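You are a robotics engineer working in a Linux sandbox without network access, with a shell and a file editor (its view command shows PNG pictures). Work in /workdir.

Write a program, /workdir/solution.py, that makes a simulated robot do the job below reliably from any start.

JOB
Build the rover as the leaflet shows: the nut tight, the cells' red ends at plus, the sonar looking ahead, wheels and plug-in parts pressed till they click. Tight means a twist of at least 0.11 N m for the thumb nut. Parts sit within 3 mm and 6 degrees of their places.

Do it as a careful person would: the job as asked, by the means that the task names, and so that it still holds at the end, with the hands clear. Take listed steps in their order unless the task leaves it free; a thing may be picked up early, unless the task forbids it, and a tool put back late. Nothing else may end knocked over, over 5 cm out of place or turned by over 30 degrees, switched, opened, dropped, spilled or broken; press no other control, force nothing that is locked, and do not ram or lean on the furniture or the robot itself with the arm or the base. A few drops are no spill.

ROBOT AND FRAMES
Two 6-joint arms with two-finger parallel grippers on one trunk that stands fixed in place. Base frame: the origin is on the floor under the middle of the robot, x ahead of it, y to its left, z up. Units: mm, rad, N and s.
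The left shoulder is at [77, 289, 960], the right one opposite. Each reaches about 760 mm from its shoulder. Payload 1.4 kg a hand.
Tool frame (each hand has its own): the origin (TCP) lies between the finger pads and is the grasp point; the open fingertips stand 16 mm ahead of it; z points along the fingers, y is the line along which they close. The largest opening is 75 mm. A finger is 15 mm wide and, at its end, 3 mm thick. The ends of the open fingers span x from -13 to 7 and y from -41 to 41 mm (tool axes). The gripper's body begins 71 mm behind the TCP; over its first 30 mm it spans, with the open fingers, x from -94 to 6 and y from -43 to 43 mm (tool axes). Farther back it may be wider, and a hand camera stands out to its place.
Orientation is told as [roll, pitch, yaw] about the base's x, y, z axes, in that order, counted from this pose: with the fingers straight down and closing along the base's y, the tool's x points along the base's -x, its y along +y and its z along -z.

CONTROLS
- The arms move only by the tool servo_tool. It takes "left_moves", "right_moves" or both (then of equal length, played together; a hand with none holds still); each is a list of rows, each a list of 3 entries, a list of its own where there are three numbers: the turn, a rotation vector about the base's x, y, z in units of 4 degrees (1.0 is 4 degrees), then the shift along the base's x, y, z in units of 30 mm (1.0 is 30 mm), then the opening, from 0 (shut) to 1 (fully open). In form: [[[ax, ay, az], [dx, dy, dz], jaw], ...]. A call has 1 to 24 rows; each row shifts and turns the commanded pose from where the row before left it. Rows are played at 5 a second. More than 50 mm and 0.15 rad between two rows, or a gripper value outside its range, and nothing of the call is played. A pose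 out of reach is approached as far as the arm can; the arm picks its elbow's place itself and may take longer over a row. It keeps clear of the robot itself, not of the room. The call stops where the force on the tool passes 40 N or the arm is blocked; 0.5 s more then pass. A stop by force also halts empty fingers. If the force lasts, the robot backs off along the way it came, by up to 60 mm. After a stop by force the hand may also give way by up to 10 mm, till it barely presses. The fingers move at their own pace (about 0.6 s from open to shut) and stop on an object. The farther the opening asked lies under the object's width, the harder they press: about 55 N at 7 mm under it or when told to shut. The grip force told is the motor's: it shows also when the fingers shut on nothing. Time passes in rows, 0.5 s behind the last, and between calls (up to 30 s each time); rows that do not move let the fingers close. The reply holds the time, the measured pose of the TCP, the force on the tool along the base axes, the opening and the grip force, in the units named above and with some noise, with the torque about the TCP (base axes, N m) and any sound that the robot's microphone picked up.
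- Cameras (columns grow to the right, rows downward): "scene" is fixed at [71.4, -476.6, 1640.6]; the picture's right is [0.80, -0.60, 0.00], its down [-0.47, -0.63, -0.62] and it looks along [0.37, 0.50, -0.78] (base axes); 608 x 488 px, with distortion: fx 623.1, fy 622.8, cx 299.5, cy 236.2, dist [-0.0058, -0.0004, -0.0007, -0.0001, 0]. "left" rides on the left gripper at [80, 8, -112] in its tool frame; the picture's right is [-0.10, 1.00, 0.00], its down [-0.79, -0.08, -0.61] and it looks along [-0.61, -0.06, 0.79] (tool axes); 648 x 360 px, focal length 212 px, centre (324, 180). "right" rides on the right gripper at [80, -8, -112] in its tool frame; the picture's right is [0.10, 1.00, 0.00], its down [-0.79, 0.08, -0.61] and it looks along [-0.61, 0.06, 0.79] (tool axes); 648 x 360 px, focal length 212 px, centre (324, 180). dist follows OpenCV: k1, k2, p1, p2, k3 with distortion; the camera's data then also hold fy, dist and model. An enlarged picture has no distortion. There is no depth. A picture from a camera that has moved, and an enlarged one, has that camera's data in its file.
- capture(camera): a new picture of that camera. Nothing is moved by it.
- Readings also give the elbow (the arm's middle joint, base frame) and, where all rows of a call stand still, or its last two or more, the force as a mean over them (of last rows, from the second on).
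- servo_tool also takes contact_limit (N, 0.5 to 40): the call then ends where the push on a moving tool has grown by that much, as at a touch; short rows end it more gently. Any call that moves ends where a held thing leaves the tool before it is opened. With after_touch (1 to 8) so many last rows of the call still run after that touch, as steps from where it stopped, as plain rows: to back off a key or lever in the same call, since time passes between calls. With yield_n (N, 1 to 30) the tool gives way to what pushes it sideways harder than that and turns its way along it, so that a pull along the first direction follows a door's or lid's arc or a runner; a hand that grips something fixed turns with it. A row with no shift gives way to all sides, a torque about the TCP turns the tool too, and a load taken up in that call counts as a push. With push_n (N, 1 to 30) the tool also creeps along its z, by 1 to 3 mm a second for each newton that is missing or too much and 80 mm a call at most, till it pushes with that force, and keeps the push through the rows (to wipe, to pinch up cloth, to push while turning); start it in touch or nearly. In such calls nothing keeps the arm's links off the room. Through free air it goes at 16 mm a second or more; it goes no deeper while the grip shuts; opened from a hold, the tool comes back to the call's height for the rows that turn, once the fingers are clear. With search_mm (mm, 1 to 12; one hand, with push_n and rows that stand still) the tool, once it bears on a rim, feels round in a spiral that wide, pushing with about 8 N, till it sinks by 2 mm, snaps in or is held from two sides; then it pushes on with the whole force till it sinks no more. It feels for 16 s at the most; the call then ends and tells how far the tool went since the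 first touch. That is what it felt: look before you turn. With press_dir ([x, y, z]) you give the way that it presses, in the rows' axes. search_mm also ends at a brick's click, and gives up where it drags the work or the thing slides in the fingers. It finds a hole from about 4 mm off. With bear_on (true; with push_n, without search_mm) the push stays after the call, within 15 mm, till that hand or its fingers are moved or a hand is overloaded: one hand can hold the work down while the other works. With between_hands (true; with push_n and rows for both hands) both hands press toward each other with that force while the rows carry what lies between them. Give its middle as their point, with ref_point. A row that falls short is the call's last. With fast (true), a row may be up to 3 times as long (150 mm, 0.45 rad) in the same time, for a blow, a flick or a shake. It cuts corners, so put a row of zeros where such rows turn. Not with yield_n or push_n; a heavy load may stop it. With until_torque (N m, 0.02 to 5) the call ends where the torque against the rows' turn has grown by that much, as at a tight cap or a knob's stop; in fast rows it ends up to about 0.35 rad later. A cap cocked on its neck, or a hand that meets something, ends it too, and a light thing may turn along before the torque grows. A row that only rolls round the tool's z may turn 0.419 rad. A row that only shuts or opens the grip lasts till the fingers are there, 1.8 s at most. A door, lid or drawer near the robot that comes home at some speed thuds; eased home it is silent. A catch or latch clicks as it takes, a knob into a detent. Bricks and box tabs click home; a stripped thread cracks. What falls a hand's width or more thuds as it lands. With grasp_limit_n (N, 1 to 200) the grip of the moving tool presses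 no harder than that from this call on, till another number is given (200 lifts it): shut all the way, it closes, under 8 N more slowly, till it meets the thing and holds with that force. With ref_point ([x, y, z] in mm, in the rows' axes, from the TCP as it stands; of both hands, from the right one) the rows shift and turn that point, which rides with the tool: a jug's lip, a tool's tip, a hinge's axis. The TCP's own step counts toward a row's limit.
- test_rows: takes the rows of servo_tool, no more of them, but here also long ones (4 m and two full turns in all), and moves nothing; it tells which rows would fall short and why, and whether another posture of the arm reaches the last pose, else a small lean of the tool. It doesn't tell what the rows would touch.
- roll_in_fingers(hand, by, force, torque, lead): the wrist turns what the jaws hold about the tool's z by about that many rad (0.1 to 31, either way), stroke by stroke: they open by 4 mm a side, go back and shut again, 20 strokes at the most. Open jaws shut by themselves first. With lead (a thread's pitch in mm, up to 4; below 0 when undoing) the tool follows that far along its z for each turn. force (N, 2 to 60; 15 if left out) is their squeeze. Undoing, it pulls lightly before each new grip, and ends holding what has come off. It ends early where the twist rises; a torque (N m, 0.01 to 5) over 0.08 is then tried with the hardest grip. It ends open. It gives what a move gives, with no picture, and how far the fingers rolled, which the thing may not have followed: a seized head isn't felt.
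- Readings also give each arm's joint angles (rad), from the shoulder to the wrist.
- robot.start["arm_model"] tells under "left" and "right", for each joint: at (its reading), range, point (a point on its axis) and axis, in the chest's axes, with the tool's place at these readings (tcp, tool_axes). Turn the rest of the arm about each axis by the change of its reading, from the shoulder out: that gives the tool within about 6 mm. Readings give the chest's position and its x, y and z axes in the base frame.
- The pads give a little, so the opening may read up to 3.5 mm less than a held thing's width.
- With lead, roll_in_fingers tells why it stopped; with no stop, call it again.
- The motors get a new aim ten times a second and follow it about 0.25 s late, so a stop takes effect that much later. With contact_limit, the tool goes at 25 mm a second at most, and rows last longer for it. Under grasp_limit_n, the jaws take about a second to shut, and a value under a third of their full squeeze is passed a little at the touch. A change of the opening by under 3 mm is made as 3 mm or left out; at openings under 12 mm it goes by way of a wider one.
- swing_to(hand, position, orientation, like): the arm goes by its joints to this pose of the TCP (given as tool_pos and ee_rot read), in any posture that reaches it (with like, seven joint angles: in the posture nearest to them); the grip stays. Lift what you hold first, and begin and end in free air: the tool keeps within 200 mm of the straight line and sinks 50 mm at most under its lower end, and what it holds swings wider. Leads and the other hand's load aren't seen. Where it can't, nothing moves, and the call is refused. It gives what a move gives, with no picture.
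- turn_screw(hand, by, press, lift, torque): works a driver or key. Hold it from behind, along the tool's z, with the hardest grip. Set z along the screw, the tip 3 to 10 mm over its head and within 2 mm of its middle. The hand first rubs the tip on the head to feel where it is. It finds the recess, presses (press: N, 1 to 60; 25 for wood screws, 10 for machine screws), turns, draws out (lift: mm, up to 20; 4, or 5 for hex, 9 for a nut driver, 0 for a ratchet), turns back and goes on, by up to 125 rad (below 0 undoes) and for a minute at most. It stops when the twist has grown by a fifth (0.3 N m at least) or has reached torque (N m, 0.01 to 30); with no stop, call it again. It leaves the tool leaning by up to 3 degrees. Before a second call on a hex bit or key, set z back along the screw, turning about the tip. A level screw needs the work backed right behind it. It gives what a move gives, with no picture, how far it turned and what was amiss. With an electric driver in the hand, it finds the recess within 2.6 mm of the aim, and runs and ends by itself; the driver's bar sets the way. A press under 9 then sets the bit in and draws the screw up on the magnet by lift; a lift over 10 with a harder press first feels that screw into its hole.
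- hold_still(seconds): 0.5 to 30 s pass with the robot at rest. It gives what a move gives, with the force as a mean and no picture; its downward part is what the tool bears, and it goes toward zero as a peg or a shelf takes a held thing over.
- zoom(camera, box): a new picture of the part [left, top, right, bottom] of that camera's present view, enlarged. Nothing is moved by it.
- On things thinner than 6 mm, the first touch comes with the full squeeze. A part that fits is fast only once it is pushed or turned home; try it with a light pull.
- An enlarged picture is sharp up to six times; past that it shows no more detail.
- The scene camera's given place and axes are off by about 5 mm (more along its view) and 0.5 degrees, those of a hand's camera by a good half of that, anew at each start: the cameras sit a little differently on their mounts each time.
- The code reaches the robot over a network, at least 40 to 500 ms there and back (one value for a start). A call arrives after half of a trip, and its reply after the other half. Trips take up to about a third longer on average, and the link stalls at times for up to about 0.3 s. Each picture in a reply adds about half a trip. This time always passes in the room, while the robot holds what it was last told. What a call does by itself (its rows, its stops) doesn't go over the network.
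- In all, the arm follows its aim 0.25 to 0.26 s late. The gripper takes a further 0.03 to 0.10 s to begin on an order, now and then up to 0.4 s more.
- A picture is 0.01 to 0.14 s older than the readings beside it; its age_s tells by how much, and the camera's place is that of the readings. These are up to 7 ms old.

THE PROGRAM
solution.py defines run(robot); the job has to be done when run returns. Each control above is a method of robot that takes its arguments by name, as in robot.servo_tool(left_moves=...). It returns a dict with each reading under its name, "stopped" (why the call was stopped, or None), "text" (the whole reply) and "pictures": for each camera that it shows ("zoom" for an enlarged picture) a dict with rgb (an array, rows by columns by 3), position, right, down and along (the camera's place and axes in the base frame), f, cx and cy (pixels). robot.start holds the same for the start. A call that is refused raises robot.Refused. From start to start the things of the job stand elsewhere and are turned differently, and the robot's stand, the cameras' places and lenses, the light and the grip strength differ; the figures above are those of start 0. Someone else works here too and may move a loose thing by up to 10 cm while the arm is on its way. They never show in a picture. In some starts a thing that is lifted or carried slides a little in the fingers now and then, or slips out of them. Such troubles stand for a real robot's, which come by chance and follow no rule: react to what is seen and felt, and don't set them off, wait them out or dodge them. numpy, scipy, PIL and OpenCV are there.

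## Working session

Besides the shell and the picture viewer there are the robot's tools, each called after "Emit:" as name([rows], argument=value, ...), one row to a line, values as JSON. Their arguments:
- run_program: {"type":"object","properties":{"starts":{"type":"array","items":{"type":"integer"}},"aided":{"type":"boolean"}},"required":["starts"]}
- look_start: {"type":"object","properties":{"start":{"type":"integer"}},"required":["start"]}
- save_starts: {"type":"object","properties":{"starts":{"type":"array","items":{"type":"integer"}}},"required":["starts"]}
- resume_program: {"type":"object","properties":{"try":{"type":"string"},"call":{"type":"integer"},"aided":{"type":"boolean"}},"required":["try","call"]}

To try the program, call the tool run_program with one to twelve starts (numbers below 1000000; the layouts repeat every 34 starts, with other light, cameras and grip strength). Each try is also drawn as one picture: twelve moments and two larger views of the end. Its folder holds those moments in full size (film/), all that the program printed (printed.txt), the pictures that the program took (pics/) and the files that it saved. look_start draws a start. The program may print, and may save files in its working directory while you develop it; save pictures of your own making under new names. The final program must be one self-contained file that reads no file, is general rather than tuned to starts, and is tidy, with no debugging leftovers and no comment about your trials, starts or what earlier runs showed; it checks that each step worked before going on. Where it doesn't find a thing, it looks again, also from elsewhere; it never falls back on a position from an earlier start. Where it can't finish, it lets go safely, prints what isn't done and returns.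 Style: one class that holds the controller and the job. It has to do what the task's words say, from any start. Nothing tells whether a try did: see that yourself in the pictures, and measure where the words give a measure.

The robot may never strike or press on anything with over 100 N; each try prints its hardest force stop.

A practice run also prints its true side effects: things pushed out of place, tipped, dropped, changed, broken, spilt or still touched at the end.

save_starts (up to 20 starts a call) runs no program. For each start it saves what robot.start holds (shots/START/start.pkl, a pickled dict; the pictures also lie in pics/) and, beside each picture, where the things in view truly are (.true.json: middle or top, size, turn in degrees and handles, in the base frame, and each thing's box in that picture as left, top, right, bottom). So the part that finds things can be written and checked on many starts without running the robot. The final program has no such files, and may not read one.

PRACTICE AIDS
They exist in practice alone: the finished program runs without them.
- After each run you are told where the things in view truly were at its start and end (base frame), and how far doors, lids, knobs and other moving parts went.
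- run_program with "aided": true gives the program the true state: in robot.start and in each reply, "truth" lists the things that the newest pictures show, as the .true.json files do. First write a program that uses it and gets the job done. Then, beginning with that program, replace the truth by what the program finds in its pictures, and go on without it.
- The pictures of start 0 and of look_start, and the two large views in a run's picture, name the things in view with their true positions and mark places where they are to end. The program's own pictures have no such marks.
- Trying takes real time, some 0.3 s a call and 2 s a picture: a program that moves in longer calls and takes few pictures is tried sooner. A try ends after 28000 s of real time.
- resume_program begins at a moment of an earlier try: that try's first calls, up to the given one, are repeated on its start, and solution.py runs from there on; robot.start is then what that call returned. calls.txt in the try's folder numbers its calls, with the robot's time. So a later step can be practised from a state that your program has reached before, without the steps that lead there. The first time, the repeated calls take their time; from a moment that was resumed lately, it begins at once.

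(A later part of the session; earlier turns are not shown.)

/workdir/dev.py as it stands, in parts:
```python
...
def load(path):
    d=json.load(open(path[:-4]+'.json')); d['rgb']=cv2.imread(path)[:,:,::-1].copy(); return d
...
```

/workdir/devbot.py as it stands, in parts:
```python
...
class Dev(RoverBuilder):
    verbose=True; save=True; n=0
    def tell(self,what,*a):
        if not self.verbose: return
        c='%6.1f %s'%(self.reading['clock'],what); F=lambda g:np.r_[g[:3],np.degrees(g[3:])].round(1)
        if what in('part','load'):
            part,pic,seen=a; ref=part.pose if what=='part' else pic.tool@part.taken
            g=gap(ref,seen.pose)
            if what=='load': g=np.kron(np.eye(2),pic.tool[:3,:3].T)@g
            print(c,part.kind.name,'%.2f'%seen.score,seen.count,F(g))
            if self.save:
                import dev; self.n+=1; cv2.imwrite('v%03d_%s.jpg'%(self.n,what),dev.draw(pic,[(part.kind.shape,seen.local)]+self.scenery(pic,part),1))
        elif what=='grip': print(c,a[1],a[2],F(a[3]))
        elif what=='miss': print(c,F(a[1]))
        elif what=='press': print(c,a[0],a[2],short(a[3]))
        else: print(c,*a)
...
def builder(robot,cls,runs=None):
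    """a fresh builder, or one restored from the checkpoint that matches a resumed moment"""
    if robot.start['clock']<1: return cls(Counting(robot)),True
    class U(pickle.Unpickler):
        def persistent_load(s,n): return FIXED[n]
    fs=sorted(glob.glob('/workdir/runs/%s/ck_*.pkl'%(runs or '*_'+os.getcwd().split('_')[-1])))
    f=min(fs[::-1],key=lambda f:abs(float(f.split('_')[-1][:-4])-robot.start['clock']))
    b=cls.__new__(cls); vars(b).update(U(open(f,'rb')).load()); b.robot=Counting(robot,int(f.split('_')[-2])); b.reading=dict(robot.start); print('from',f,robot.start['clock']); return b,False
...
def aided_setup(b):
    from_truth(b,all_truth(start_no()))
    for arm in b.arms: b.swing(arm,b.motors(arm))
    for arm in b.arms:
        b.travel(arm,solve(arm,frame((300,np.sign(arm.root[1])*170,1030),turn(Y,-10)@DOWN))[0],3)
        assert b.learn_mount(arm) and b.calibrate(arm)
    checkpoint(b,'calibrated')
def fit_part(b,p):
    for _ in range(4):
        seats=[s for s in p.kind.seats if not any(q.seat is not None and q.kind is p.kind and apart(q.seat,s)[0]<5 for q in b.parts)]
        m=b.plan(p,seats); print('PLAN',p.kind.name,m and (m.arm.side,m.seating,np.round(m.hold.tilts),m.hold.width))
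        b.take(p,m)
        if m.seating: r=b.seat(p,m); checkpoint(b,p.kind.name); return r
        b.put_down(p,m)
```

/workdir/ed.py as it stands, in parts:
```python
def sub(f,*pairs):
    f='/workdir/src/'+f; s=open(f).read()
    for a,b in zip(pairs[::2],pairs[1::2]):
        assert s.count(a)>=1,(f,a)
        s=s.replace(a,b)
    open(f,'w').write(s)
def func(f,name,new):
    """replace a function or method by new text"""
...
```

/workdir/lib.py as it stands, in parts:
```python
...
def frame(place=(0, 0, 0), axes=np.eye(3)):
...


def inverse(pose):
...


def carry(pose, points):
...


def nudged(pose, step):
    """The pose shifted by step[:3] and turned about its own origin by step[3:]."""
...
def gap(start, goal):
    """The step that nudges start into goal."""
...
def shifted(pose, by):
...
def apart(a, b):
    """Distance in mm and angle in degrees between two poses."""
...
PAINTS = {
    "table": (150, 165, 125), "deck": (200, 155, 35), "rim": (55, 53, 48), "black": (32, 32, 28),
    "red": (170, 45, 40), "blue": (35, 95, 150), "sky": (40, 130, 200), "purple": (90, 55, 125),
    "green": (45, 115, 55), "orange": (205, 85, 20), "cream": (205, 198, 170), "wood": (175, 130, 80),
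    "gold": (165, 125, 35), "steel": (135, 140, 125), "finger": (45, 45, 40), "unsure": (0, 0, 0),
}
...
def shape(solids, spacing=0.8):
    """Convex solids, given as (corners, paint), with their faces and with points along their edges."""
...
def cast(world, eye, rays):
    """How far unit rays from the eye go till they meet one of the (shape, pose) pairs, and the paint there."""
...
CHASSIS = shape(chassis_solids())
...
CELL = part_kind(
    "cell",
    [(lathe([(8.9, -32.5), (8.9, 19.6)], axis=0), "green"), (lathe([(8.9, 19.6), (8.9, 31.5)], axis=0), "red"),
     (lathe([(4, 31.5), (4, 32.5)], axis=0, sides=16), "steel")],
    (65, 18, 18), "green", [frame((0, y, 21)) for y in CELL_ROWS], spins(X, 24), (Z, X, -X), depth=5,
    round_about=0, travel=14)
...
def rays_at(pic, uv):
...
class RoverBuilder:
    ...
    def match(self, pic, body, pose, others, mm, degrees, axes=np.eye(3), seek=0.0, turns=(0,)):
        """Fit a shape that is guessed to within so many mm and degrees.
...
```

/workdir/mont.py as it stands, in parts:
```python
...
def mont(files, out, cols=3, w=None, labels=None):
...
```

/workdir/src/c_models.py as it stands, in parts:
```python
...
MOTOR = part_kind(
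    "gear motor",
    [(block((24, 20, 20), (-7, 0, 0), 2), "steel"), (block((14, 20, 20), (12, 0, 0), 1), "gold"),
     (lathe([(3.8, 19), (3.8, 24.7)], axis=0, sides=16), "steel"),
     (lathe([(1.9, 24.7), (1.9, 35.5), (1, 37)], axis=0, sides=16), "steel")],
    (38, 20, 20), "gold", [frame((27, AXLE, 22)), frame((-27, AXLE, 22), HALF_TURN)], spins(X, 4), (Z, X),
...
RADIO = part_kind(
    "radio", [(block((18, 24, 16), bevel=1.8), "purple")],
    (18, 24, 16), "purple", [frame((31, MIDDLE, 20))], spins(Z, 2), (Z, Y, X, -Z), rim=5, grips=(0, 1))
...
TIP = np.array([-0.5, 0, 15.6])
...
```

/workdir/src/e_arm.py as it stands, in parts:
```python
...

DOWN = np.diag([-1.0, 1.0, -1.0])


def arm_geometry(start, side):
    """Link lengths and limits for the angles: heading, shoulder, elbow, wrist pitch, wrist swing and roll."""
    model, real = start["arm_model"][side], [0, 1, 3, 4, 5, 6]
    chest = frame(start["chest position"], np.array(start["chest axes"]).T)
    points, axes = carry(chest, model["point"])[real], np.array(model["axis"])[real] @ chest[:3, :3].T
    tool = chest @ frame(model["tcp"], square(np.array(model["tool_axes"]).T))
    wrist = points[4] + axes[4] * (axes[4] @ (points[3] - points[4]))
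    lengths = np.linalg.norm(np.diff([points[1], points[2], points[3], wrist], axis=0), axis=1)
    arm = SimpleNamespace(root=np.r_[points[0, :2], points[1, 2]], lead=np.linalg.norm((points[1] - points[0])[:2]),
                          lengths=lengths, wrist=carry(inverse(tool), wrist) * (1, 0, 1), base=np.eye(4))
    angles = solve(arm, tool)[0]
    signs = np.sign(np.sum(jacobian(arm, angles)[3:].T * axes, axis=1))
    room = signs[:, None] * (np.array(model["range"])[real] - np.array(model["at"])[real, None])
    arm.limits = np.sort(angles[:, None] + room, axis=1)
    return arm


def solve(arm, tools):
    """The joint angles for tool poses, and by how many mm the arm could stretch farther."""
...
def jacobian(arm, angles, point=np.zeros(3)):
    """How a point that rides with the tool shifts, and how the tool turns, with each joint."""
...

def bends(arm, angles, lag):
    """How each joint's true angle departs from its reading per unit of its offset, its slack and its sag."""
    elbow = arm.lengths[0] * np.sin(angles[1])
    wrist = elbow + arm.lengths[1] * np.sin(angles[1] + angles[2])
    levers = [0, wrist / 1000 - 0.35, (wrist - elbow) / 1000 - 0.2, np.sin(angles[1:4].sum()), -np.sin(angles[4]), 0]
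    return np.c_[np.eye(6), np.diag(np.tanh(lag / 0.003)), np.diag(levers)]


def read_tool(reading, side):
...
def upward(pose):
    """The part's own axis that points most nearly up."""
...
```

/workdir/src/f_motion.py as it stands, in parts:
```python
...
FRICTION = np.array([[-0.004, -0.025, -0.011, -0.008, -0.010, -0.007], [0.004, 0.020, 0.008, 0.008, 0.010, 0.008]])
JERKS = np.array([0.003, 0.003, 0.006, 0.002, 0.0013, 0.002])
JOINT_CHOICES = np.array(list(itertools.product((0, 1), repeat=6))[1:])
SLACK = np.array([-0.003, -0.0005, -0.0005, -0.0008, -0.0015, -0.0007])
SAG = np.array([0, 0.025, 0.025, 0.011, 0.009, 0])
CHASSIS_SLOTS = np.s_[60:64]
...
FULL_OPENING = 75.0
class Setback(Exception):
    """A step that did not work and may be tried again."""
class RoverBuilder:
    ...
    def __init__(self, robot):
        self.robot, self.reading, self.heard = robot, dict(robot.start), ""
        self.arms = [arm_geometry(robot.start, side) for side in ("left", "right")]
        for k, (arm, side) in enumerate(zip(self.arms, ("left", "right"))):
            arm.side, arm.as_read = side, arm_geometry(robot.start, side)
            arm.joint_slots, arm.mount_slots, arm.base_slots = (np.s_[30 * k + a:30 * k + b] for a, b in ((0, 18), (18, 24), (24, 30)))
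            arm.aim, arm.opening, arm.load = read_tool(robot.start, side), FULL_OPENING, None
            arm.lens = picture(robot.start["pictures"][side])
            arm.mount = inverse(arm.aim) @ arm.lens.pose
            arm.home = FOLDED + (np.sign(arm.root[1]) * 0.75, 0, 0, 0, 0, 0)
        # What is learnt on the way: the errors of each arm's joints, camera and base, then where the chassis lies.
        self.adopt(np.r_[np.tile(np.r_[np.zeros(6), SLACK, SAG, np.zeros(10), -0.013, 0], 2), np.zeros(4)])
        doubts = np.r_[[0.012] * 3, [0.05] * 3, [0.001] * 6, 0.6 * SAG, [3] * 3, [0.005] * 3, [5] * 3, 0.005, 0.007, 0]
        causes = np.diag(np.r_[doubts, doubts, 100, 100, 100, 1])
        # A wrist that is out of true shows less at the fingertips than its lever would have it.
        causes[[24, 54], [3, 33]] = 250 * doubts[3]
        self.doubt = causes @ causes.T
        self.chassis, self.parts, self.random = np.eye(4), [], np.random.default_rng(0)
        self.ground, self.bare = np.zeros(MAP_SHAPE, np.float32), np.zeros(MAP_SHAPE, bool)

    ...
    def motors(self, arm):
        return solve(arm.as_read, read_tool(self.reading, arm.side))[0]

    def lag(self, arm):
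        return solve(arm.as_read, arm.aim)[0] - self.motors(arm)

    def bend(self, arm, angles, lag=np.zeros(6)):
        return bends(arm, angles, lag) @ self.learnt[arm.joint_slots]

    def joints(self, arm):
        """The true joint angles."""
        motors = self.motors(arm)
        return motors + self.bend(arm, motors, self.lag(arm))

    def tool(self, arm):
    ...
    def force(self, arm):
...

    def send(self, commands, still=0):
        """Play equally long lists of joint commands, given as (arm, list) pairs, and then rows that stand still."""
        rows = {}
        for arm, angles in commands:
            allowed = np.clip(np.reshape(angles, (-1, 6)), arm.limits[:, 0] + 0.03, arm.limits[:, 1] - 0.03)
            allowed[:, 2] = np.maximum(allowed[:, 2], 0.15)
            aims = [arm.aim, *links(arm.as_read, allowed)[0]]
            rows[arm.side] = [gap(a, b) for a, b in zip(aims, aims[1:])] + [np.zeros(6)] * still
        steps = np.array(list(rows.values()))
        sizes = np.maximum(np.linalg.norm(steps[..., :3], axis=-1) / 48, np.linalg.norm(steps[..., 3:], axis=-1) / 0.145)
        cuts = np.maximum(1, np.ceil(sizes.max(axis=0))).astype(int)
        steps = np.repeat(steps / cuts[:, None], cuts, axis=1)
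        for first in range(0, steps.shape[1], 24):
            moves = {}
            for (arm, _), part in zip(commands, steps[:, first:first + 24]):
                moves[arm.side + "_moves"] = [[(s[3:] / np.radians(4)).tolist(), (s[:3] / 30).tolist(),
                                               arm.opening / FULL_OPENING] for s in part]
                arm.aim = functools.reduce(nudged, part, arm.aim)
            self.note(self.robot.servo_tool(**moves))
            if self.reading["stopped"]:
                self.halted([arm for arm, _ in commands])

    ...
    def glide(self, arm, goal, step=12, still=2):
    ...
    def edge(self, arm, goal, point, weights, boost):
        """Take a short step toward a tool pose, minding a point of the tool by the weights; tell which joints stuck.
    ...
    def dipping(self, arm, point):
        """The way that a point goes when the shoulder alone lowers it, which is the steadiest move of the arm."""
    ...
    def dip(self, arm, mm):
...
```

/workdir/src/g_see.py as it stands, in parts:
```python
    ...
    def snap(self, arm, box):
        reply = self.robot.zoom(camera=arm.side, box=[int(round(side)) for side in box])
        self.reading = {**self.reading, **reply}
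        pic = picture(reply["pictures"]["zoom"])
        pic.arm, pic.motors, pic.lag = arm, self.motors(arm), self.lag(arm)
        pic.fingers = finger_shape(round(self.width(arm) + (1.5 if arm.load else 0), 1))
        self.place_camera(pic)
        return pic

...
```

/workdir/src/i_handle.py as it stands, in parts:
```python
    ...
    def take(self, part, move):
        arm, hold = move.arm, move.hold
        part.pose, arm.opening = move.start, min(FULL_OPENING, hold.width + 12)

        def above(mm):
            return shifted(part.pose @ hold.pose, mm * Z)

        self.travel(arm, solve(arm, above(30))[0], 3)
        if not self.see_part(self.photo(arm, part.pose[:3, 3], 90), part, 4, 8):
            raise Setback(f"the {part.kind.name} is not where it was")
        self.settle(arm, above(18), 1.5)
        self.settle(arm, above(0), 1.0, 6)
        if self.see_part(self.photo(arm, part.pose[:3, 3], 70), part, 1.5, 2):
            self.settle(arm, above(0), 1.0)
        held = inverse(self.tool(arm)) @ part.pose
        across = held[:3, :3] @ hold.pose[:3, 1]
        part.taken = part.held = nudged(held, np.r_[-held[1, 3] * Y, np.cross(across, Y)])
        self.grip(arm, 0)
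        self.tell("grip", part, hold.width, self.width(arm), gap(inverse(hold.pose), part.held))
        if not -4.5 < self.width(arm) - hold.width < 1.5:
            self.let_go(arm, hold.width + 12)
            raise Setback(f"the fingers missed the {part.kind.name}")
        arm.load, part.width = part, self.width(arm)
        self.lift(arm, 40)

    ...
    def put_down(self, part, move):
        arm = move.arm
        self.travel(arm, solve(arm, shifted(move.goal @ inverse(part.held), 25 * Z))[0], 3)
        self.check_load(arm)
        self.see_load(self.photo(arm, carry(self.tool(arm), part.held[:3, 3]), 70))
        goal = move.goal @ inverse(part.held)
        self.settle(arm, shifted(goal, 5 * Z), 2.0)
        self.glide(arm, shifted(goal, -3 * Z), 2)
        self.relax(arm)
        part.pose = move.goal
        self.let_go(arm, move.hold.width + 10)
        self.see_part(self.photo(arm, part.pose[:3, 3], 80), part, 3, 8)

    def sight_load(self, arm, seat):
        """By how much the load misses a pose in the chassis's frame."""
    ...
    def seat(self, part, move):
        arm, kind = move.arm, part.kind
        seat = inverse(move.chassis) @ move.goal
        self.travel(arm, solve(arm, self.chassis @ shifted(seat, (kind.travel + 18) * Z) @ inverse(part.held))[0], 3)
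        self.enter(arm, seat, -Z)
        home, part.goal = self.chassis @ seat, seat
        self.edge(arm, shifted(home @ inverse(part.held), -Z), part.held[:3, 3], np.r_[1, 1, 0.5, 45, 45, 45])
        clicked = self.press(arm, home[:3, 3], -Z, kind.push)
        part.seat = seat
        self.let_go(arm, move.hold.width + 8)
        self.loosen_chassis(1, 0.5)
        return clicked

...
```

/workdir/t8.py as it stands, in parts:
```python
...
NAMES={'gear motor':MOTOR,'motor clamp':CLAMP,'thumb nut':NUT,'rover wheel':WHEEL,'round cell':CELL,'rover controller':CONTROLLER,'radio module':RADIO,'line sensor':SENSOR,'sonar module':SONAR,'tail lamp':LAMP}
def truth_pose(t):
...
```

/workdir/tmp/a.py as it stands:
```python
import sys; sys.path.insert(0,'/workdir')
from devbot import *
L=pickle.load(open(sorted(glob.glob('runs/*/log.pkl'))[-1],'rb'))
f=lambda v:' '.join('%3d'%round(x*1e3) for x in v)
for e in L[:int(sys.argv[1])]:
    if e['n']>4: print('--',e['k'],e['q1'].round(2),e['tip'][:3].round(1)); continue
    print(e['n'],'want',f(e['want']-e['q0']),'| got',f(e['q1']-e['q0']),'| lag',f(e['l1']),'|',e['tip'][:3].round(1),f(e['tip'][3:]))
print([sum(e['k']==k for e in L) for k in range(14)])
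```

Emit:
run_program(starts=[26])

```text
start 26: the program ran to its end; ended at 238 s after 109 calls; force stops 0; side effects: none; picture: runs/022_start26/film.png
truly, at the start (base frame, mm): rover chassis middle [458.0, -83.0, 766.0], turned 109.0 degrees; gear motor middle [311.0, 108.0, 750.0], turned -126.0 degrees; gear motor middle [323.0, -219.0, 750.0], turned -95.0 degrees; motor clamp middle [474.0, 382.0, 746.0], turned -2.0 degrees; rover wheel middle [472.0, 180.0, 768.0], turned -168.0 degrees; round cell middle [440.0, 132.0, 755.0], turned -78.0 degrees; line sensor middle [276.0, -63.0, 747.0], turned 108.0 degrees; rover wheel middle [489.0, 102.0, 768.0], turned -168.0 degrees; round cell middle [401.0, 123.0, 755.0], turned -78.0 degrees; line sensor middle [407.0, -288.0, 747.0], turned 57.0 degrees; thumb nut middle [569.0, 45.0, 747.0], turned -1.0 degrees; rover controller middle [288.0, -288.0, 748.0], turned -89.0 degrees; radio module middle [314.0, -347.0, 748.0], turned 126.0 degrees; sonar module middle [547.0, -428.0, 750.0], turned 53.0 degrees; tail lamp middle [284.0, -127.0, 748.0], turned -123.0 degrees; small propeller middle [305.0, 545.0, 746.0], turned -86.0 degrees
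truly, at the end (base frame, mm): rover chassis middle [458.0, -83.0, 766.0], turned 109.0 degrees; gear motor middle [311.0, 108.0, 750.0], turned -126.0 degrees; gear motor middle [323.0, -219.0, 750.0], turned -95.0 degrees; motor clamp middle [474.0, 382.0, 746.0], turned -2.0 degrees; rover wheel middle [472.0, 180.0, 768.0], turned -168.0 degrees; round cell middle [440.0, 132.0, 755.0], turned -78.0 degrees; line sensor middle [276.0, -63.0, 747.0], turned 108.0 degrees; rover wheel middle [489.0, 102.0, 768.0], turned -168.0 degrees; round cell middle [401.0, 123.0, 755.0], turned -78.0 degrees; line sensor middle [407.0, -288.0, 747.0], turned 57.0 degrees; thumb nut middle [569.0, 45.0, 747.0], turned -1.0 degrees; rover controller middle [288.0, -288.0, 748.0], turned -89.0 degrees; radio module middle [314.0, -347.0, 748.0], turned 126.0 degrees; sonar module middle [547.0, -428.0, 750.0], turned 53.0 degrees; tail lamp middle [284.0, -127.0, 748.0], turned -123.0 degrees; wheel rest middle [446.0, 133.0, 747.0], turned -78.0 degrees
0 9 1.2 -0.0 -> 1.1 3.4
1 3 0.4 -0.1 -> 0.8 8.7
2 2 0.5 -0.9 -> 0.9 4.9
3 3 0.5 -0.1 -> 1.7 8.2
4 4 0.4 -0.8 -> 1.1 5.5
5 2 0.5 -0.9 -> 0.9 2.1
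6 7 0.4 0.7 -> 0.9 7.5
7 3 0.5 -1.3 -> 0.2 3.7
8 9 0.5 -0.9 -> 2.4 2.9
9 2 0.5 -0.3 -> 0.7 8.2
10 9 1.5 0.4 -> 1.5 8.7
11 7 0.4 0.8 -> 0.7 5.1
12 9 1.0 0.2 -> 2.5 10.6
13 9 1.4 -0.5 -> 1.9 5.8
```

```bash
cd /workdir && python3 tmp/a.py 30
```

```text
-- 0 [-0.3   0.79  1.    1.36 -0.01  0.51] [-2.2 -3.  26.1]
3 want   6  34  31 -66   6   0 | got   7  36  21 -59   2  -1 | lag   3  18  18 -15  13  10 | [ 2.1 -0.7  5.4]  -3   0   3
3 want   0  13   0   0   0   0 | got   0   3   4  -4  -1   1 | lag   3  30   1  -1   7   4 | [ 1.6 -0.7  3.3]  -3   3   2
4 want   0  11   0   0   2  -4 | got  -3   5   0   1   3  -2 | lag   5  26   2  -2   9  -9 | [ 0.5 -1.1  1.4]   2   8   1
3 want   0   0   0   0   5   0 | got   1   1  -1   0   0   0 | lag   2  11   2  -2  15  -4 | [ 0.7 -0.8  1.2]   2   8   2
3 want   0   0   0   0   3   0 | got   3   0   0   0   0   1 | lag   0  11   2  -1  13  -5 | [1.1 0.3 1.1]   2   8   4
3 want   0   0   0   0  -2  -3 | got   1  -2   6  -6  -3   1 | lag   0  13  -3   3  -9 -11 | [0.8 0.4 0.2]  -2   7   4
3 want   0   0   0   2  -3   0 | got   0   0   1  -2  -3   1 | lag   0  12  -4  12 -10  -5 | [ 1.1 -0.1  0.1]  -5   6   3
3 want   0   0   0   4   0   0 | got  -4   0   0  -2   3  -1 | lag   2  12  -4  14  -9  -3 | [ 1.1 -1.4 -0.1]  -3   4   1
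3 want   0   0   0   5   6   0 | got   4   1  -1   9   3   1 | lag   0  11  -3   5  13  -4 | [-0.2  1.2  0.2]   2  11   3
3 want   0  14   0   0   0   0 | got  -5   8   1   0   1  -2 | lag   2  27  -4   5   5  -2 | [-2.  -0.1 -3. ]   5  19   1
-- 1 [0.1  0.29 1.79 1.08 0.   1.79] [-1.  -2.7 23.6]
3 want   9  41  36 -87   0  10 | got   4  52  39 -89   1   8 | lag   8   9   6  -6  -7  10 | [-0.1 -1.2 -0. ]   0  11  -3
3 want   0   0   0   0   6   2 | got   0  -2   4  -2   4   0 | lag   3  11   1  -3  12  11 | [-0.8 -0.7 -0. ]   4  11  -3
3 want   0   0   0  -4   3  -4 | got  -1   1  -1  -2   5  -3 | lag   3  11   2 -11   8  -8 | [-0.2 -0.3  0.2]   8   9  -1
3 want   0  18   0   0   0   0 | got   1  25   2  -3   0  -2 | lag   2  13   0  -2   6  -2 | [-4.2 -0.2 -7.7]   6  34   2
-- 2 [-0.14  0.74  1.1   1.32 -0.   -1.58] [-0.2  0.7 25.1]
3 want  -2  29  38 -68   0  -7 | got  -2  31  27 -63   0  -4 | lag  -4  18  19 -13   6 -11 | [ 2.9 -0.5  5.5]   0  -3  -4
-- 2 [-0.14  0.78  1.13  1.26 -0.   -1.58] [ 0.3 -0.5  0.8]
3 want   0  14   0   0   0   0 | got   0  10   5  -3   0   1 | lag  -2  24   0   7   6  -5 | [-2.2 -0.2 -4.5]   3  23  -7
-- 3 [ 0.29  0.78  1.03  1.35  0.   -0.5 ] [-0.  -1.3 25.2]
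3 want   3  28  38 -68   1  -4 | got   2  25  40 -70  -1  -5 | lag   5  22   6  -6  12  -5 | [ 1.6 -0.5  4.3]  -1  -2   0
4 want   0   9   0   0   5   0 | got  -1   8   1   0   3  -1 | lag   3  21   3  -5  12  -3 | [ 0.  -0.8  0.7]  -1   8   1
3 want   0   0   0   0   4   0 | got   2  -2   5  -5   1   1 | lag   1  14  -1   0  13  -4 | [-0.4  0.1  0.3]   0   6   2
3 want   0  15   0   0   0   0 | got  -3  21  -2   4   1  -3 | lag   3  14   0  -4   5  -1 | [-3.6 -2.  -7.3]  -6  29   2
2 want  13 -222 243 -51   0 -73 | got  11 -231 261 -71   0 -69 | lag   5 -16  -9  11   6 -11 | [-0.2 -0.4 24.1]  -1 -11  -5
3 want   1  45  15 -48   0  -4 | got   3  44  17 -52  -1  -1 | lag   3  21   6  -5   6 -10 | [1.5 0.3 3.6]  -1  -2  -2
4 want   0   9   0   0  -2   0 | got  -1   4   3  -8   1   0 | lag   3  25   2   2 -13  -4 | [1.8 0.2 1.5]   0  -3  -3
3 want   0   4   0   4  -2   0 | got  -2   1   3   0   0   0 | lag   4  22  -1  13 -12  -4 | [ 0.4 -0.6  0.3]   0   1  -5
3 want   0   0   0   0   3   2 | got   0  -2   1  -1   1  -2 | lag   2  14  -2   6  12  12 | [ 0.6 -0.3  0.6]   1  -1  -3
[11, 5, 4, 5, 6, 4, 9, 5, 11, 4, 11, 9, 11, 11]
```

```bash
cd /workdir && cat > tmp/b.py <<'E'
import sys; sys.path.insert(0,'/workdir')
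from devbot import *
L=pickle.load(open(sorted(glob.glob('runs/*/log.pkl'))[-1],'rb'))
f=lambda v:' '.join('%5.1f'%(x*1e3) for x in v)
for side in('left','right'):
    E=[e for e in L if e['side']==side]; raw=np.array([e['raw'] for e in E])[:,[0,1,3,4,5,6]]; m=np.array([e['m1'] for e in E])
    sg=np.sign([np.corrcoef(raw[:,j],m[:,j])[0,1] for j in range(6)]); print(side,sg,'sd',f((raw*sg-m).std(0)))
for a,e in list(zip(L,L[1:]))[:24]:
    if a['side']==e['side']: print('cmd',f(e['m1']+e['l1']-e['m0']-e['l0']),'| raw',' '.join('%3d'%round(x) for x in (np.array(e['raw'])-a['raw'])[[0,1,3,4,5,6]]*1e3),'| m',f(e['m1']-e['m0']))
E
python3 tmp/b.py; cat runs/020_start26/pics/262_zoom.json | head -c 700
```

```text
left [-1.  1.  1.  1.  1. -1.] sd   0.6   1.1   1.5   1.3   0.8   0.8
right [ 1.  1.  1.  1. -1.  1.] sd   0.7   0.9   1.5   1.2   0.9   0.9
cmd  13.0  27.9  57.1 -65.0  23.0  -0.2 | raw -10  35  23 -59   6   0 | m   9.7  35.7  22.3 -58.7   5.3  -1.3
cmd  -0.8  14.1 -13.1  10.8  -7.2  -4.9 | raw   0   2   3  -4  -2   2 | m  -0.4   2.9   3.4  -3.6  -0.8   0.6
cmd  -0.2   1.3   0.0   0.1   5.6 -16.1 | raw   3   5   2   0   5   0 | m  -2.2   5.3  -0.3   1.1   3.4  -3.2
cmd  -2.9 -13.6   0.0   0.0   5.8   4.6 | raw   0   2  -2   0   0   0 | m  -0.1   0.8  -0.6  -0.2  -0.0  -0.1
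cmd   0.0  -0.0   0.0   0.0  -2.0  -0.0 | raw  -2   0   2  -2   0   0 | m   1.4   0.2   0.0  -0.2   0.0   1.4
cmd   0.0  -0.0   0.0   0.0 -28.2  -5.0 | raw   0   0   2  -3  -7   0 | m   0.7  -1.6   5.5  -4.9  -6.3   0.8
cmd   0.0  -0.6   0.0   6.8  -4.0   7.0 | raw   0   0   0   0  -3   0 | m   0.2  -0.4   0.5  -1.8  -3.2   1.2
cmd   0.0  -0.4   0.0  -0.5   4.1   1.1 | raw   2   0   0  -2   1   0 | m  -2.2   0.2   0.4  -2.1   2.6  -1.2
cmd   0.0  -0.0   0.0  -0.4  27.4   0.0 | raw  -2   0   0   7   7   0 | m   2.1   0.9  -1.3   8.7   5.8   1.0
cmd   0.0  23.5   0.0   0.2  -7.2  -0.0 | raw   2   7   2   0   0   0 | m  -2.6   7.6   1.1  -0.3   1.2  -1.6
cmd  13.3  47.5  34.1 -81.4   4.2   0.1 | raw   7  53  40 -89   0   9 | m   6.3  51.8  38.9 -88.8   0.6   8.3
cmd  -6.5   0.0  -0.8   1.3  26.0   0.6 | raw  -2   0   0   0  -7   0 | m  -1.3  -2.0   3.4  -2.0   7.0  -0.5
cmd  -0.5   0.0  -0.0  -9.8   0.6 -22.9 | raw  -2   0   0  -4  -5  -6 | m  -1.1   0.6  -0.8  -1.8   4.6  -4.2
cmd  -1.4  27.4   0.1   6.2  -2.5   4.0 | raw   2  24   2   0   0  -1 | m   0.4  24.9   1.8  -2.2   0.3  -1.7
cmd -13.3  75.9  35.8 -83.2  -3.8  -0.1 | raw   5  33  26 -65  -2   2 | m  -6.6  31.9  27.4 -64.3   0.0  -3.6
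cmd   1.9  13.7 -13.9  27.1  -0.0   6.5 | raw   0   9   4   2   2   0 | m   0.1  10.9   0.2   4.9  -0.1   1.1
cmd   0.0  12.8   0.0  -4.1  -0.1   1.0 | raw   0  10   3  -2   0   0 | m  -0.1   9.8   4.8  -2.6  -0.1   0.9
cmd   0.2  28.7  56.4 -82.7  23.0   0.2 | raw   0  24  45 -74  -3  -5 | m   1.7  25.5  41.5 -71.3   2.4  -5.3
cmd  -3.5   7.1  -1.2   1.7   3.2   1.2 | raw   0   7   0   0   0  -2 | m  -1.4   8.1   1.4   0.0   2.7  -1.3
cmd  -0.8  -9.3   0.0   0.0   2.1   0.0 | raw   0   0   2  -2  -2   0 | m   0.9  -2.0   4.5  -4.2   1.0   0.9
cmd   0.0  20.5   0.0   0.2  -7.4  -0.0 | raw  -2  19   1   2  -2  -3 | m  -1.6  20.8  -1.5   4.0   0.6  -2.4
{"position": [466.4, 47.7, 879.6], "right": [0.9095, 0.412, 0.0557], "down": [0.2854, -0.7161, 0.637], "along": [0.3023, -0.5635, -0.7688], "f": 486.0, "cx": 333.2, "cy": 233.9, "age_s": 0.118}
```

```bash
cd /workdir
cat > tmp/e.py <<'E'
import sys; sys.path.insert(0,'/workdir')
from ed import *
sub('e_arm.py','''    model, real = start["arm_model"][side], [0, 1, 3, 4, 5, 6]
''','''    model = start["arm_model"][side]
''','[real]','[JOINTS]','[real, None]','[JOINTS, None]','DOWN = np.diag([-1.0, 1.0, -1.0])\n','DOWN = np.diag([-1.0, 1.0, -1.0])\nJOINTS = [0, 1, 3, 4, 5, 6]\n',
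'''    signs = np.sign(np.sum(jacobian(arm, angles)[3:].T * axes, axis=1))
    room = signs[:, None] * (np.array(model["range"])[JOINTS] - np.array(model["at"])[JOINTS, None])
    arm.limits = np.sort(angles[:, None] + room, axis=1)
''','''    arm.signs = np.sign(np.sum(jacobian(arm, angles)[3:].T * axes, axis=1))
    arm.zero = angles - arm.signs * np.array(model["at"])[JOINTS]
    arm.limits = np.sort(arm.zero[:, None] + arm.signs[:, None] * np.array(model["range"])[JOINTS], axis=1)
''','def bends(arm, angles, lag):','def bends(arm, angles, trend):','np.diag(np.tanh(lag / 0.003))','np.diag(trend)')
sub('f_motion.py','SLACK = np.array([-0.003,','SLACK = np.array([-0.0025,','''JOINT_CHOICES = np.array(list(itertools.product((0, 1), repeat=6))[1:])
''','''JOINT_CHOICES = np.array(list(itertools.product((0, 1), repeat=6))[1:])
WRIST = np.arange(6) > 2
''','''arm.aim, arm.opening, arm.load = read_tool(robot.start, side), FULL_OPENING, None''','''arm.aim, arm.opening, arm.load, arm.trend = read_tool(robot.start, side), FULL_OPENING, None, np.zeros(6)''',
'''        return solve(arm.as_read, read_tool(self.reading, arm.side))[0]

    def lag(self, arm):
        return solve(arm.as_read, arm.aim)[0] - self.motors(arm)

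    def bend(self, arm, angles, lag=np.zeros(6)):
        return bends(arm, angles, lag) @ self.learnt[arm.joint_slots]
''','''        return arm.zero + arm.signs * np.array(self.reading[arm.side + "_joint angles"])[JOINTS]

    def command(self, arm):
        return solve(arm.as_read, arm.aim)[0]

    def bend(self, arm, angles, trend):
        return bends(arm, angles, trend) @ self.learnt[arm.joint_slots]
''','self.bend(arm, motors, self.lag(arm))','self.bend(arm, motors, arm.trend)')
sub('g_see.py','pic.lag = arm, self.motors(arm), self.lag(arm)','pic.trend = arm, self.motors(arm), arm.trend','pic.lag','pic.trend')
sub('i_handle.py','solve(arm.as_read, arm.aim)[0]','self.command(arm)')
func('f_motion.py','commands','''
    def eased(self, arm):
        """The command that holds the arm where it is, with no heavy joint about to slip."""
        motors = self.motors(arm)
        return np.clip(self.command(arm), *motors + FRICTION * (2, 0.6, 0.6, 0.8, 2, 2))

    def commands(self, arm, path):
        """Commands that take the joints along a path of true angles, leading each by what its friction needs.

        The first of them only takes up the friction, so that the joints set off together.
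        """
        here, command, result = self.joints(arm), self.eased(arm), []
        for angles in path:
            moving = np.abs(angles - here) > 0.0003
            arm.trend = np.where(moving, np.sign(angles - here), arm.trend)
            for at in [angles] if result else [here, angles]:
                lead = np.where(arm.trend > 0, FRICTION[1], FRICTION[0]) - self.bend(arm, self.motors(arm) + at - start, arm.trend)
                command = np.where(moving, at + lead, command)
                result.append(command)
            here = np.where(moving, angles, here)
        return result
'''.replace('self.motors(arm) + at - start','at - self.learnt[arm.joint_slots][:6]'))
func('f_motion.py','edge','''
    def best_step(self, arm, point, miss, weights):
        """The joint step against a miss at a point. The joints move in jerks, so only those that help are used."""
        effects = JOINT_CHOICES[:, None] * (weights @ jacobian(arm, self.joints(arm), point))
        normal = effects.transpose(0, 2, 1) @ effects + 80 * np.eye(6)
        steps = -np.linalg.solve(normal, (weights @ miss @ effects)[..., None])[..., 0]
        left = np.sum((weights @ miss + np.einsum("nij,nj->ni", effects, steps)) ** 2, axis=1)
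        return steps[np.argmin(left + np.sum((effects * JERKS) ** 2, axis=(1, 2)) + 80 * np.sum(steps ** 2, axis=1))]

    def trim(self, arm, measure, point, way, mm, along, tries=9):
        """Correct a miss at a point of the tool till it is within mm beside a way and along it.

        The wrist's joints always take a run-up from the same side, so that their friction is the same each time.
        """
        weights, marks, boost = 32 * np.eye(6), np.full(6, np.nan), np.zeros(6)
        weights[:3, :3] = np.eye(3) - (1 - min(0.6, mm / along)) * np.outer(way, way)
        for _ in range(tries):
            miss = measure()
            if np.linalg.norm(np.cross(miss[:3], way)) < mm and abs(miss[:3] @ way) < along and np.linalg.norm(miss[3:]) < 0.035:
                return True
            before = self.joints(arm)
            step = self.best_step(arm, carry(self.tool(arm), point), miss, weights)
            fine, wrist = np.abs(step).max() < 0.025, WRIST & (np.abs(step) > 0.0004)
            ends = self.commands(arm, [before + step + np.sign(step) * boost])
            rows = np.linspace(*ends, int(np.linalg.norm(miss[:3]) / 4) + 3)
            if fine:
                fresh = self.motors(arm) + step + FRICTION[1]
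                marks = np.where(wrist, np.where(np.isnan(marks), fresh, marks + step), marks)
                run_up = np.r_[1, np.linspace(1, 0, 2)[:1], 0.3, 0.1, 0][:, None] * (FRICTION[0] - FRICTION[1] - 0.004 - np.maximum(step, 0))
                rows = np.where(wrist, marks + run_up, ends[0] + np.c_[[0, 0, 0.4, 0.8, 1]] * (ends[1] - ends[0]))
                arm.trend = np.where(wrist, 1.0, arm.trend)
            else:
                marks[:] = np.nan
            self.send([(arm, rows)], 1)
            boost = (boost + 0.003) * (~WRIST & (step != 0) & ((self.joints(arm) - before) * step < 0.25 * step ** 2))
        return False
'''.replace('np.r_[1, np.linspace(1, 0, 2)[:1], 0.3, 0.1, 0][:, None]','np.c_[[1, 1, 0.3, 0.1, 0]]'))
func('f_motion.py','settle','''
    def settle(self, arm, goal, mm=1.5, along=2.0):
        """Come down to a tool pose by the arm's own readings."""
        if apart(self.tool(arm), goal)[0] > 10:
            self.glide(arm, shifted(goal, 2 * Z), 10)
        self.trim(arm, lambda: gap(goal @ frame(TIP), self.tool(arm) @ frame(TIP)), TIP, -Z, mm, along, 5)
''')
sub('i_handle.py','''        self.settle(arm, above(18), 1.5)
        self.settle(arm, above(0), 1.0, 6)
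''','''        self.settle(arm, above(kind.size.max() / 2), 2.5, 6)
        self.settle(arm, above(0))
''','''            self.settle(arm, above(0), 1.0)
''','''            self.settle(arm, above(0))
''','''        arm, hold = move.arm, move.hold
''','''        arm, hold, kind = move.arm, move.hold, part.kind
''','above(kind.size.max() / 2)','above(kind.depth + 4 + (kind.shape.corners @ upward(part.pose)).max())','shifted(goal, 5 * Z), 2.0)','shifted(goal, 4 * Z), 3, 3)')
func('i_handle.py','line_up','''
    def line_up(self, arm, seat, way, mm, along):
        """Hold the load at a pose in the chassis's frame, by sight."""
        def measure():
            return np.kron(np.eye(2), self.chassis[:3, :3]) @ self.sight_load(arm, seat)

        return self.trim(arm, measure, arm.load.held[:3, 3], way, mm, along)
''')
func('i_handle.py','enter','''
    def enter(self, arm, seat):
        """Lower the load into the mouth of its seat. Where it lands beside that, draw back and aim anew."""
        part, aside = arm.load, np.zeros(3)
        mouth = shifted(seat, part.kind.travel * Z)
        self.sight_load(arm, mouth)
        for _ in range(8):
            way = self.dipping(arm, carry(self.chassis, mouth[:3, 3]))
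            start = shifted(mouth, aside - 4 * way @ self.chassis[:3, :3])
            self.glide(arm, shifted(self.chassis @ start @ inverse(part.held), 3 * Z), 6, 1)
            self.line_up(arm, start, way, 0.6, 2.2)
            self.dip(arm, 10)
            miss = self.sight_load(arm, mouth)[:3]
            self.tell("force", self.force(arm))
            if miss[2] < -1.2:
                return
            aside = (0.5 * aside - 0.3 * np.clip(miss, -2, 2) + self.random.normal(0, 0.4, 3)) * (1, 1, 0)
            self.glide(arm, shifted(self.tool(arm), 8 * Z), 4, 0)
        raise Setback(f"the {part.kind.name} does not go in")
''')
sub('i_handle.py','self.enter(arm, seat, -Z)','self.enter(arm, seat)','''        self.edge(arm, shifted(home @ inverse(part.held), -Z), part.held[:3, 3], np.r_[1, 1, 0.5, 45, 45, 45])
''','''        self.glide(arm, shifted(home @ inverse(part.held), -Z), 3, 0)
''')
sub('c_models.py','push=24','push=32')
E
python3 tmp/e.py && python3 build.py && sed -i "s/if not self.verbose: return/if not self.verbose or what in self.quiet: return/; s/verbose=True; save=True; n=0/verbose=True; save=True; n=0; quiet=('load',)/" devbot.py && cat > solution.py <<'E'
import sys; sys.path.insert(0,'/workdir')
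from devbot import *
@guarded
def run(robot):
    b,fresh=builder(robot,Dev)
    if fresh: aided_setup(b)
    for kind in (MOTOR,RADIO):
        for p in b.parts:
            if p.kind is kind: print(fit_part(b,p))
E
```

```text
(no output)
```

Emit:
run_program(starts=[26], aided=true)

```text
start 26: the program ran to its end; ended at 60 s after 34 calls; force stops 0; side effects: none; picture: runs/023_start26/film.png
truly, at the start (base frame, mm): rover chassis middle [458.0, -83.0, 766.0], turned 109.0 degrees; gear motor middle [311.0, 108.0, 750.0], turned -126.0 degrees; gear motor middle [323.0, -219.0, 750.0], turned -95.0 degrees; motor clamp middle [474.0, 382.0, 746.0], turned -2.0 degrees; rover wheel middle [472.0, 180.0, 768.0], turned -168.0 degrees; round cell middle [440.0, 132.0, 755.0], turned -78.0 degrees; line sensor middle [276.0, -63.0, 747.0], turned 108.0 degrees; rover wheel middle [489.0, 102.0, 768.0], turned -168.0 degrees; round cell middle [401.0, 123.0, 755.0], turned -78.0 degrees; line sensor middle [407.0, -288.0, 747.0], turned 57.0 degrees; thumb nut middle [569.0, 45.0, 747.0], turned -1.0 degrees; rover controller middle [288.0, -288.0, 748.0], turned -89.0 degrees; radio module middle [314.0, -347.0, 748.0], turned 126.0 degrees; sonar module middle [547.0, -428.0, 750.0], turned 53.0 degrees; tail lamp middle [284.0, -127.0, 748.0], turned -123.0 degrees; small propeller middle [305.0, 545.0, 746.0], turned -86.0 degrees
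truly, at the end (base frame, mm): rover chassis middle [458.0, -83.0, 766.0], turned 109.0 degrees; gear motor middle [311.0, 108.0, 750.0], turned -126.0 degrees; gear motor middle [323.0, -219.0, 750.0], turned -95.0 degrees; motor clamp middle [474.0, 382.0, 746.0], turned -2.0 degrees; rover wheel middle [472.0, 180.0, 768.0], turned -168.0 degrees; round cell middle [440.0, 132.0, 755.0], turned -78.0 degrees; line sensor middle [276.0, -63.0, 747.0], turned 108.0 degrees; rover wheel middle [489.0, 102.0, 768.0], turned -168.0 degrees; round cell middle [401.0, 123.0, 755.0], turned -78.0 degrees; line sensor middle [407.0, -288.0, 747.0], turned 57.0 degrees; thumb nut middle [569.0, 45.0, 747.0], turned -1.0 degrees; rover controller middle [288.0, -288.0, 748.0], turned -89.0 degrees; radio module middle [314.0, -347.0, 748.0], turned 126.0 degrees; sonar module middle [547.0, -428.0, 750.0], turned 53.0 degrees; tail lamp middle [284.0, -127.0, 748.0], turned -123.0 degrees; wheel rest middle [446.0, 133.0, 747.0], turned -78.0 degrees
CK 32 calibrated
PLAN gear motor ('right', True, array([0., 0.]), np.float64(20.0))
  59.4 part gear motor 0.22 700 [ 1.1  4.7  0.1 -0.  -0.  -1.6]
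 "solution.py", line 9, in run
    if p.kind is kind: print(fit_part(b,p))
                             ~~~~~~~~^^^^^ "/workdir/devbot.py", line 87, in fit_part
    b.take(p,m)
    ~~~~~~^^^^^ "/workdir/lib.py", line 1185, in take
    raise Setback(f"the {part.kind.name} is not where it was")
lib.Setback: the gear motor is not where it was
```

```bash
cd /workdir && head -50 $(ls -d runs/* | tail -1)/printed.txt
```

```text
CK 32 calibrated
PLAN gear motor ('right', True, array([0., 0.]), np.float64(20.0))
  59.4 part gear motor 0.22 700 [ 1.1  4.7  0.1 -0.  -0.  -1.6]
 "solution.py", line 9, in run
    if p.kind is kind: print(fit_part(b,p))
                             ~~~~~~~~^^^^^ "/workdir/devbot.py", line 87, in fit_part
    b.take(p,m)
    ~~~~~~^^^^^ "/workdir/lib.py", line 1185, in take
    raise Setback(f"the {part.kind.name} is not where it was")
lib.Setback: the gear motor is not where it was
```

```bash
cd /workdir && cat > tmp/a.py <<'E'
import sys; sys.path.insert(0,'/workdir')
from devbot import *
from mont import mont
L=pickle.load(open('runs/013_start3/log.pkl','rb'))
mont([p['rgb'][:,:,::-1] for p in L['survey']],'tmp/m.png',4,420)
E
python3 tmp/a.py
```

```text
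(no output)
```

View /workdir/tmp/m.png

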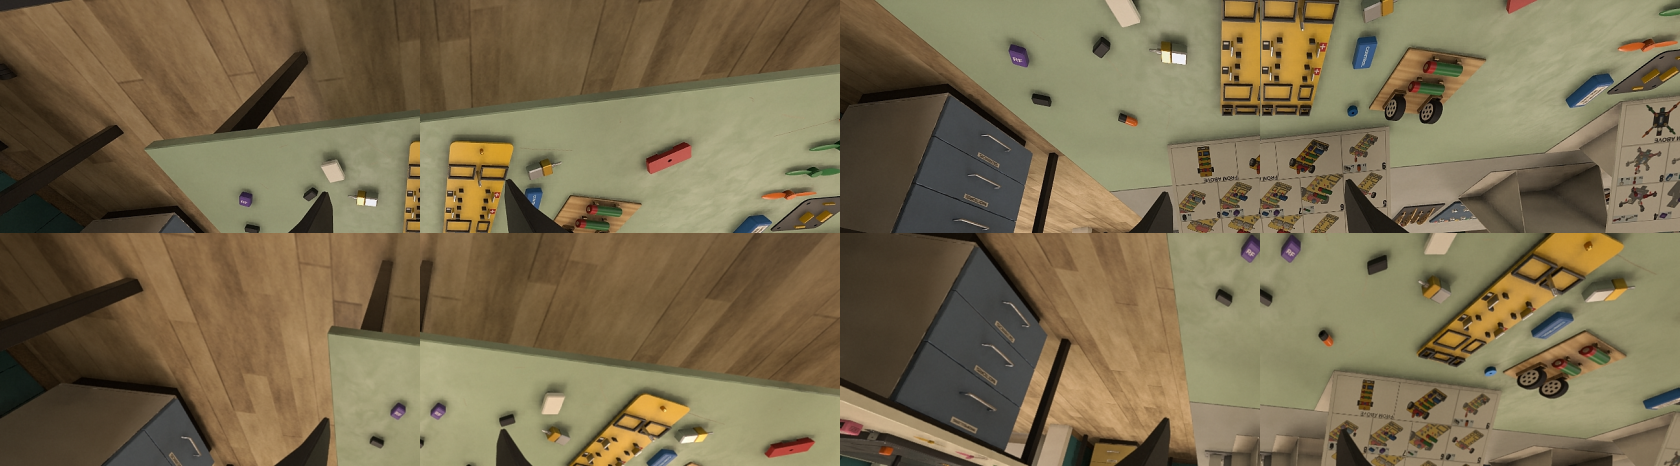

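```bash
cd /workdir && cat > t15.py <<'E'
# colour statistics of each paint relative to the table, from close-ups
from devbot import *
from collections import defaultdict
S=defaultdict(list); names=list(PAINTS)
def feats(rgb):
    l=np.log(rgb+6); return np.stack([l[...,0]-l[...,1],(l[...,0]+l[...,1])/2-l[...,2],l.mean(-1)],-1)
for f in sorted(glob.glob('runs/013_*/log.pkl')):
    L=pickle.load(open(f,'rb')); st=pickle.load(open('shots/0/start.pkl','rb')); b=Dev(SimpleNamespace(start=st))
    for t,p in L['parts']:
        if t['name'] not in NAMES: continue
        pic=SimpleNamespace(**p); pic.rgb=pic.rgb.astype(np.float32); k=NAMES[t['name']]; T=truth_pose(t); T[2,3]-=4
        s=max((b.match(pic,k.shape,nudged(T,np.r_[0,0,0,0,0,a]),[],(20,20,6),(2,2,10),seek=35) for a in (0,np.pi)),key=lambda s:s.score)
        if s.score<0.55: continue
        F=feats(cv2.GaussianBlur(pic.rgb,(0,0),1.0)); uv=np.random.uniform(0,1,(6000,2))*pic.size; d,pa=cast([(k.shape,s.local)],np.zeros(3),rays_at(pic,uv)); c=F[uv[:,1].astype(int),uv[:,0].astype(int)]
        g=c[(pa==0)&(c[:,0]<0.06)&(c[:,0]>-.3)&(c[:,1]>0)]; 
        if len(g)<500: continue
        ref=np.median(g,0); S['ref'].append(ref[None])
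        for i in set(pa): S[names[i]+('' if i==0 else ' '+k.name)].append((c[pa==i]-ref)[:400] if i else g[:400]-ref)
        if k is CELL: w=c[(pa==0)&(c[:,0]>0.15)&(c[:,0]<.6)]; S['wood'].append(w[:400]-ref)
    for p in L['survey'][2:4]+L['survey'][6:8]:
        pic=SimpleNamespace(**p); F=feats(cv2.GaussianBlur(pic.rgb.astype(np.float32),(0,0),1.0)); uv=np.random.uniform(0,1,(6000,2))*pic.size; d,pa=cast([(CHASSIS,inverse(pic.pose)@L['chassis'])],np.zeros(3),rays_at(pic,uv)); c=F[uv[:,1].astype(int),uv[:,0].astype(int)]
        g=c[(pa==0)&(c[:,0]<0.03)&(c[:,0]>-.3)&(c[:,1]>0.1)]; S['deck'].append(c[pa==1]-np.median(g,0))
for n,v in sorted(S.items()):
    m=len(v); v=np.vstack(v); print('%-22s'%n,m,*[np.percentile(v[:,j],(2,15,50,85,98)).round(2) for j in range(3)])
E
OMP_NUM_THREADS=1 python3 t15.py
```

```text
black line sensor      3 [-0.02  0.01  0.09  0.11  0.12] [-0.1  -0.09 -0.08  0.    0.07] [-1.79 -1.54 -1.05 -0.68 -0.48]
black motor clamp      8 [0.88 1.05 1.52 1.85 1.92] [0.28 0.41 0.61 0.75 0.86] [-2.32 -2.19 -1.78 -0.93 -0.73]
black thumb nut        7 [-0.94 -0.86 -0.56 -0.2  -0.15] [-1.3  -1.26 -1.13 -0.86 -0.73] [-2.84 -2.72 -2.32 -1.08 -0.56]
black wheel            16 [0.04 0.1  0.12 0.21 0.33] [-0.11 -0.09 -0.02  0.14  0.41] [-2.17 -1.95 -1.45 -1.09 -0.61]
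blue controller        7 [-0.58 -0.43 -0.33 -0.17  0.  ] [-0.9  -0.82 -0.71 -0.52 -0.25] [-1.15 -0.82 -0.41 -0.28  0.2 ]
cream sonar            7 [0.03 0.06 0.1  0.11 0.12] [-0.07 -0.06 -0.06 -0.03  0.  ] [-0.33 -0.03  0.31  0.33  0.34]
cream wheel            16 [0.1  0.13 0.15 0.18 0.24] [-0.01  0.01  0.06  0.11  0.24] [-2.03 -0.83 -0.36 -0.2  -0.09]
deck                   32 [0.01 0.2  0.27 0.3  0.53] [-0.02  0.22  0.67  1.06  1.25] [-1.26 -0.57 -0.22  0.04  0.3 ]
green cell             16 [-0.67 -0.62 -0.54 -0.29  0.05] [-0.    0.06  0.1   0.28  0.52] [-1.6  -1.32 -0.83 -0.65 -0.39]
purple radio           7 [0.08 0.17 0.26 0.35 0.38] [-0.63 -0.58 -0.5  -0.36 -0.14] [-1.31 -1.11 -0.5  -0.25  0.27]
red cell               16 [0.46 0.82 1.15 1.3  1.38] [0.24 0.4  0.52 0.71 0.84] [-1.69 -1.43 -0.91 -0.66 -0.41]
red motor clamp        8 [0.54 0.74 1.04 1.13 1.21] [0.2  0.25 0.39 0.47 0.6 ] [-1.38 -1.04 -0.55 -0.36 -0.23]
ref                    72 [-0.06 -0.04 -0.02  0.01  0.05] [0.21 0.22 0.27 0.29 0.37] [4.79 4.84 4.93 5.01 5.09]
sky thumb nut          8 [-1.   -0.82 -0.74 -0.57 -0.29] [-1.09 -1.07 -1.   -0.78 -0.49] [-1.36 -1.2  -0.54 -0.04  0.02]
steel cell             12 [0.16 0.27 0.31 0.56 0.95] [-0.05  0.12  0.35  0.43  0.7 ] [-1.63 -0.94 -0.69 -0.61 -0.07]
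steel sonar            4 [-0.03 -0.02 -0.01  0.01  0.02] [-0.01  0.01  0.04  0.05  0.06] [-1.09 -1.04 -0.98 -0.82 -0.62]
table                  72 [-0.02 -0.01  0.    0.01  0.07] [-0.03 -0.01 -0.    0.01  0.03] [-0.9  -0.12 -0.    0.04  0.1 ]
wood                   16 [0.16 0.24 0.27 0.3  0.38] [0.05 0.25 0.31 0.38 0.57] [-1.95 -0.95 -0.26 -0.08  0.01]
```

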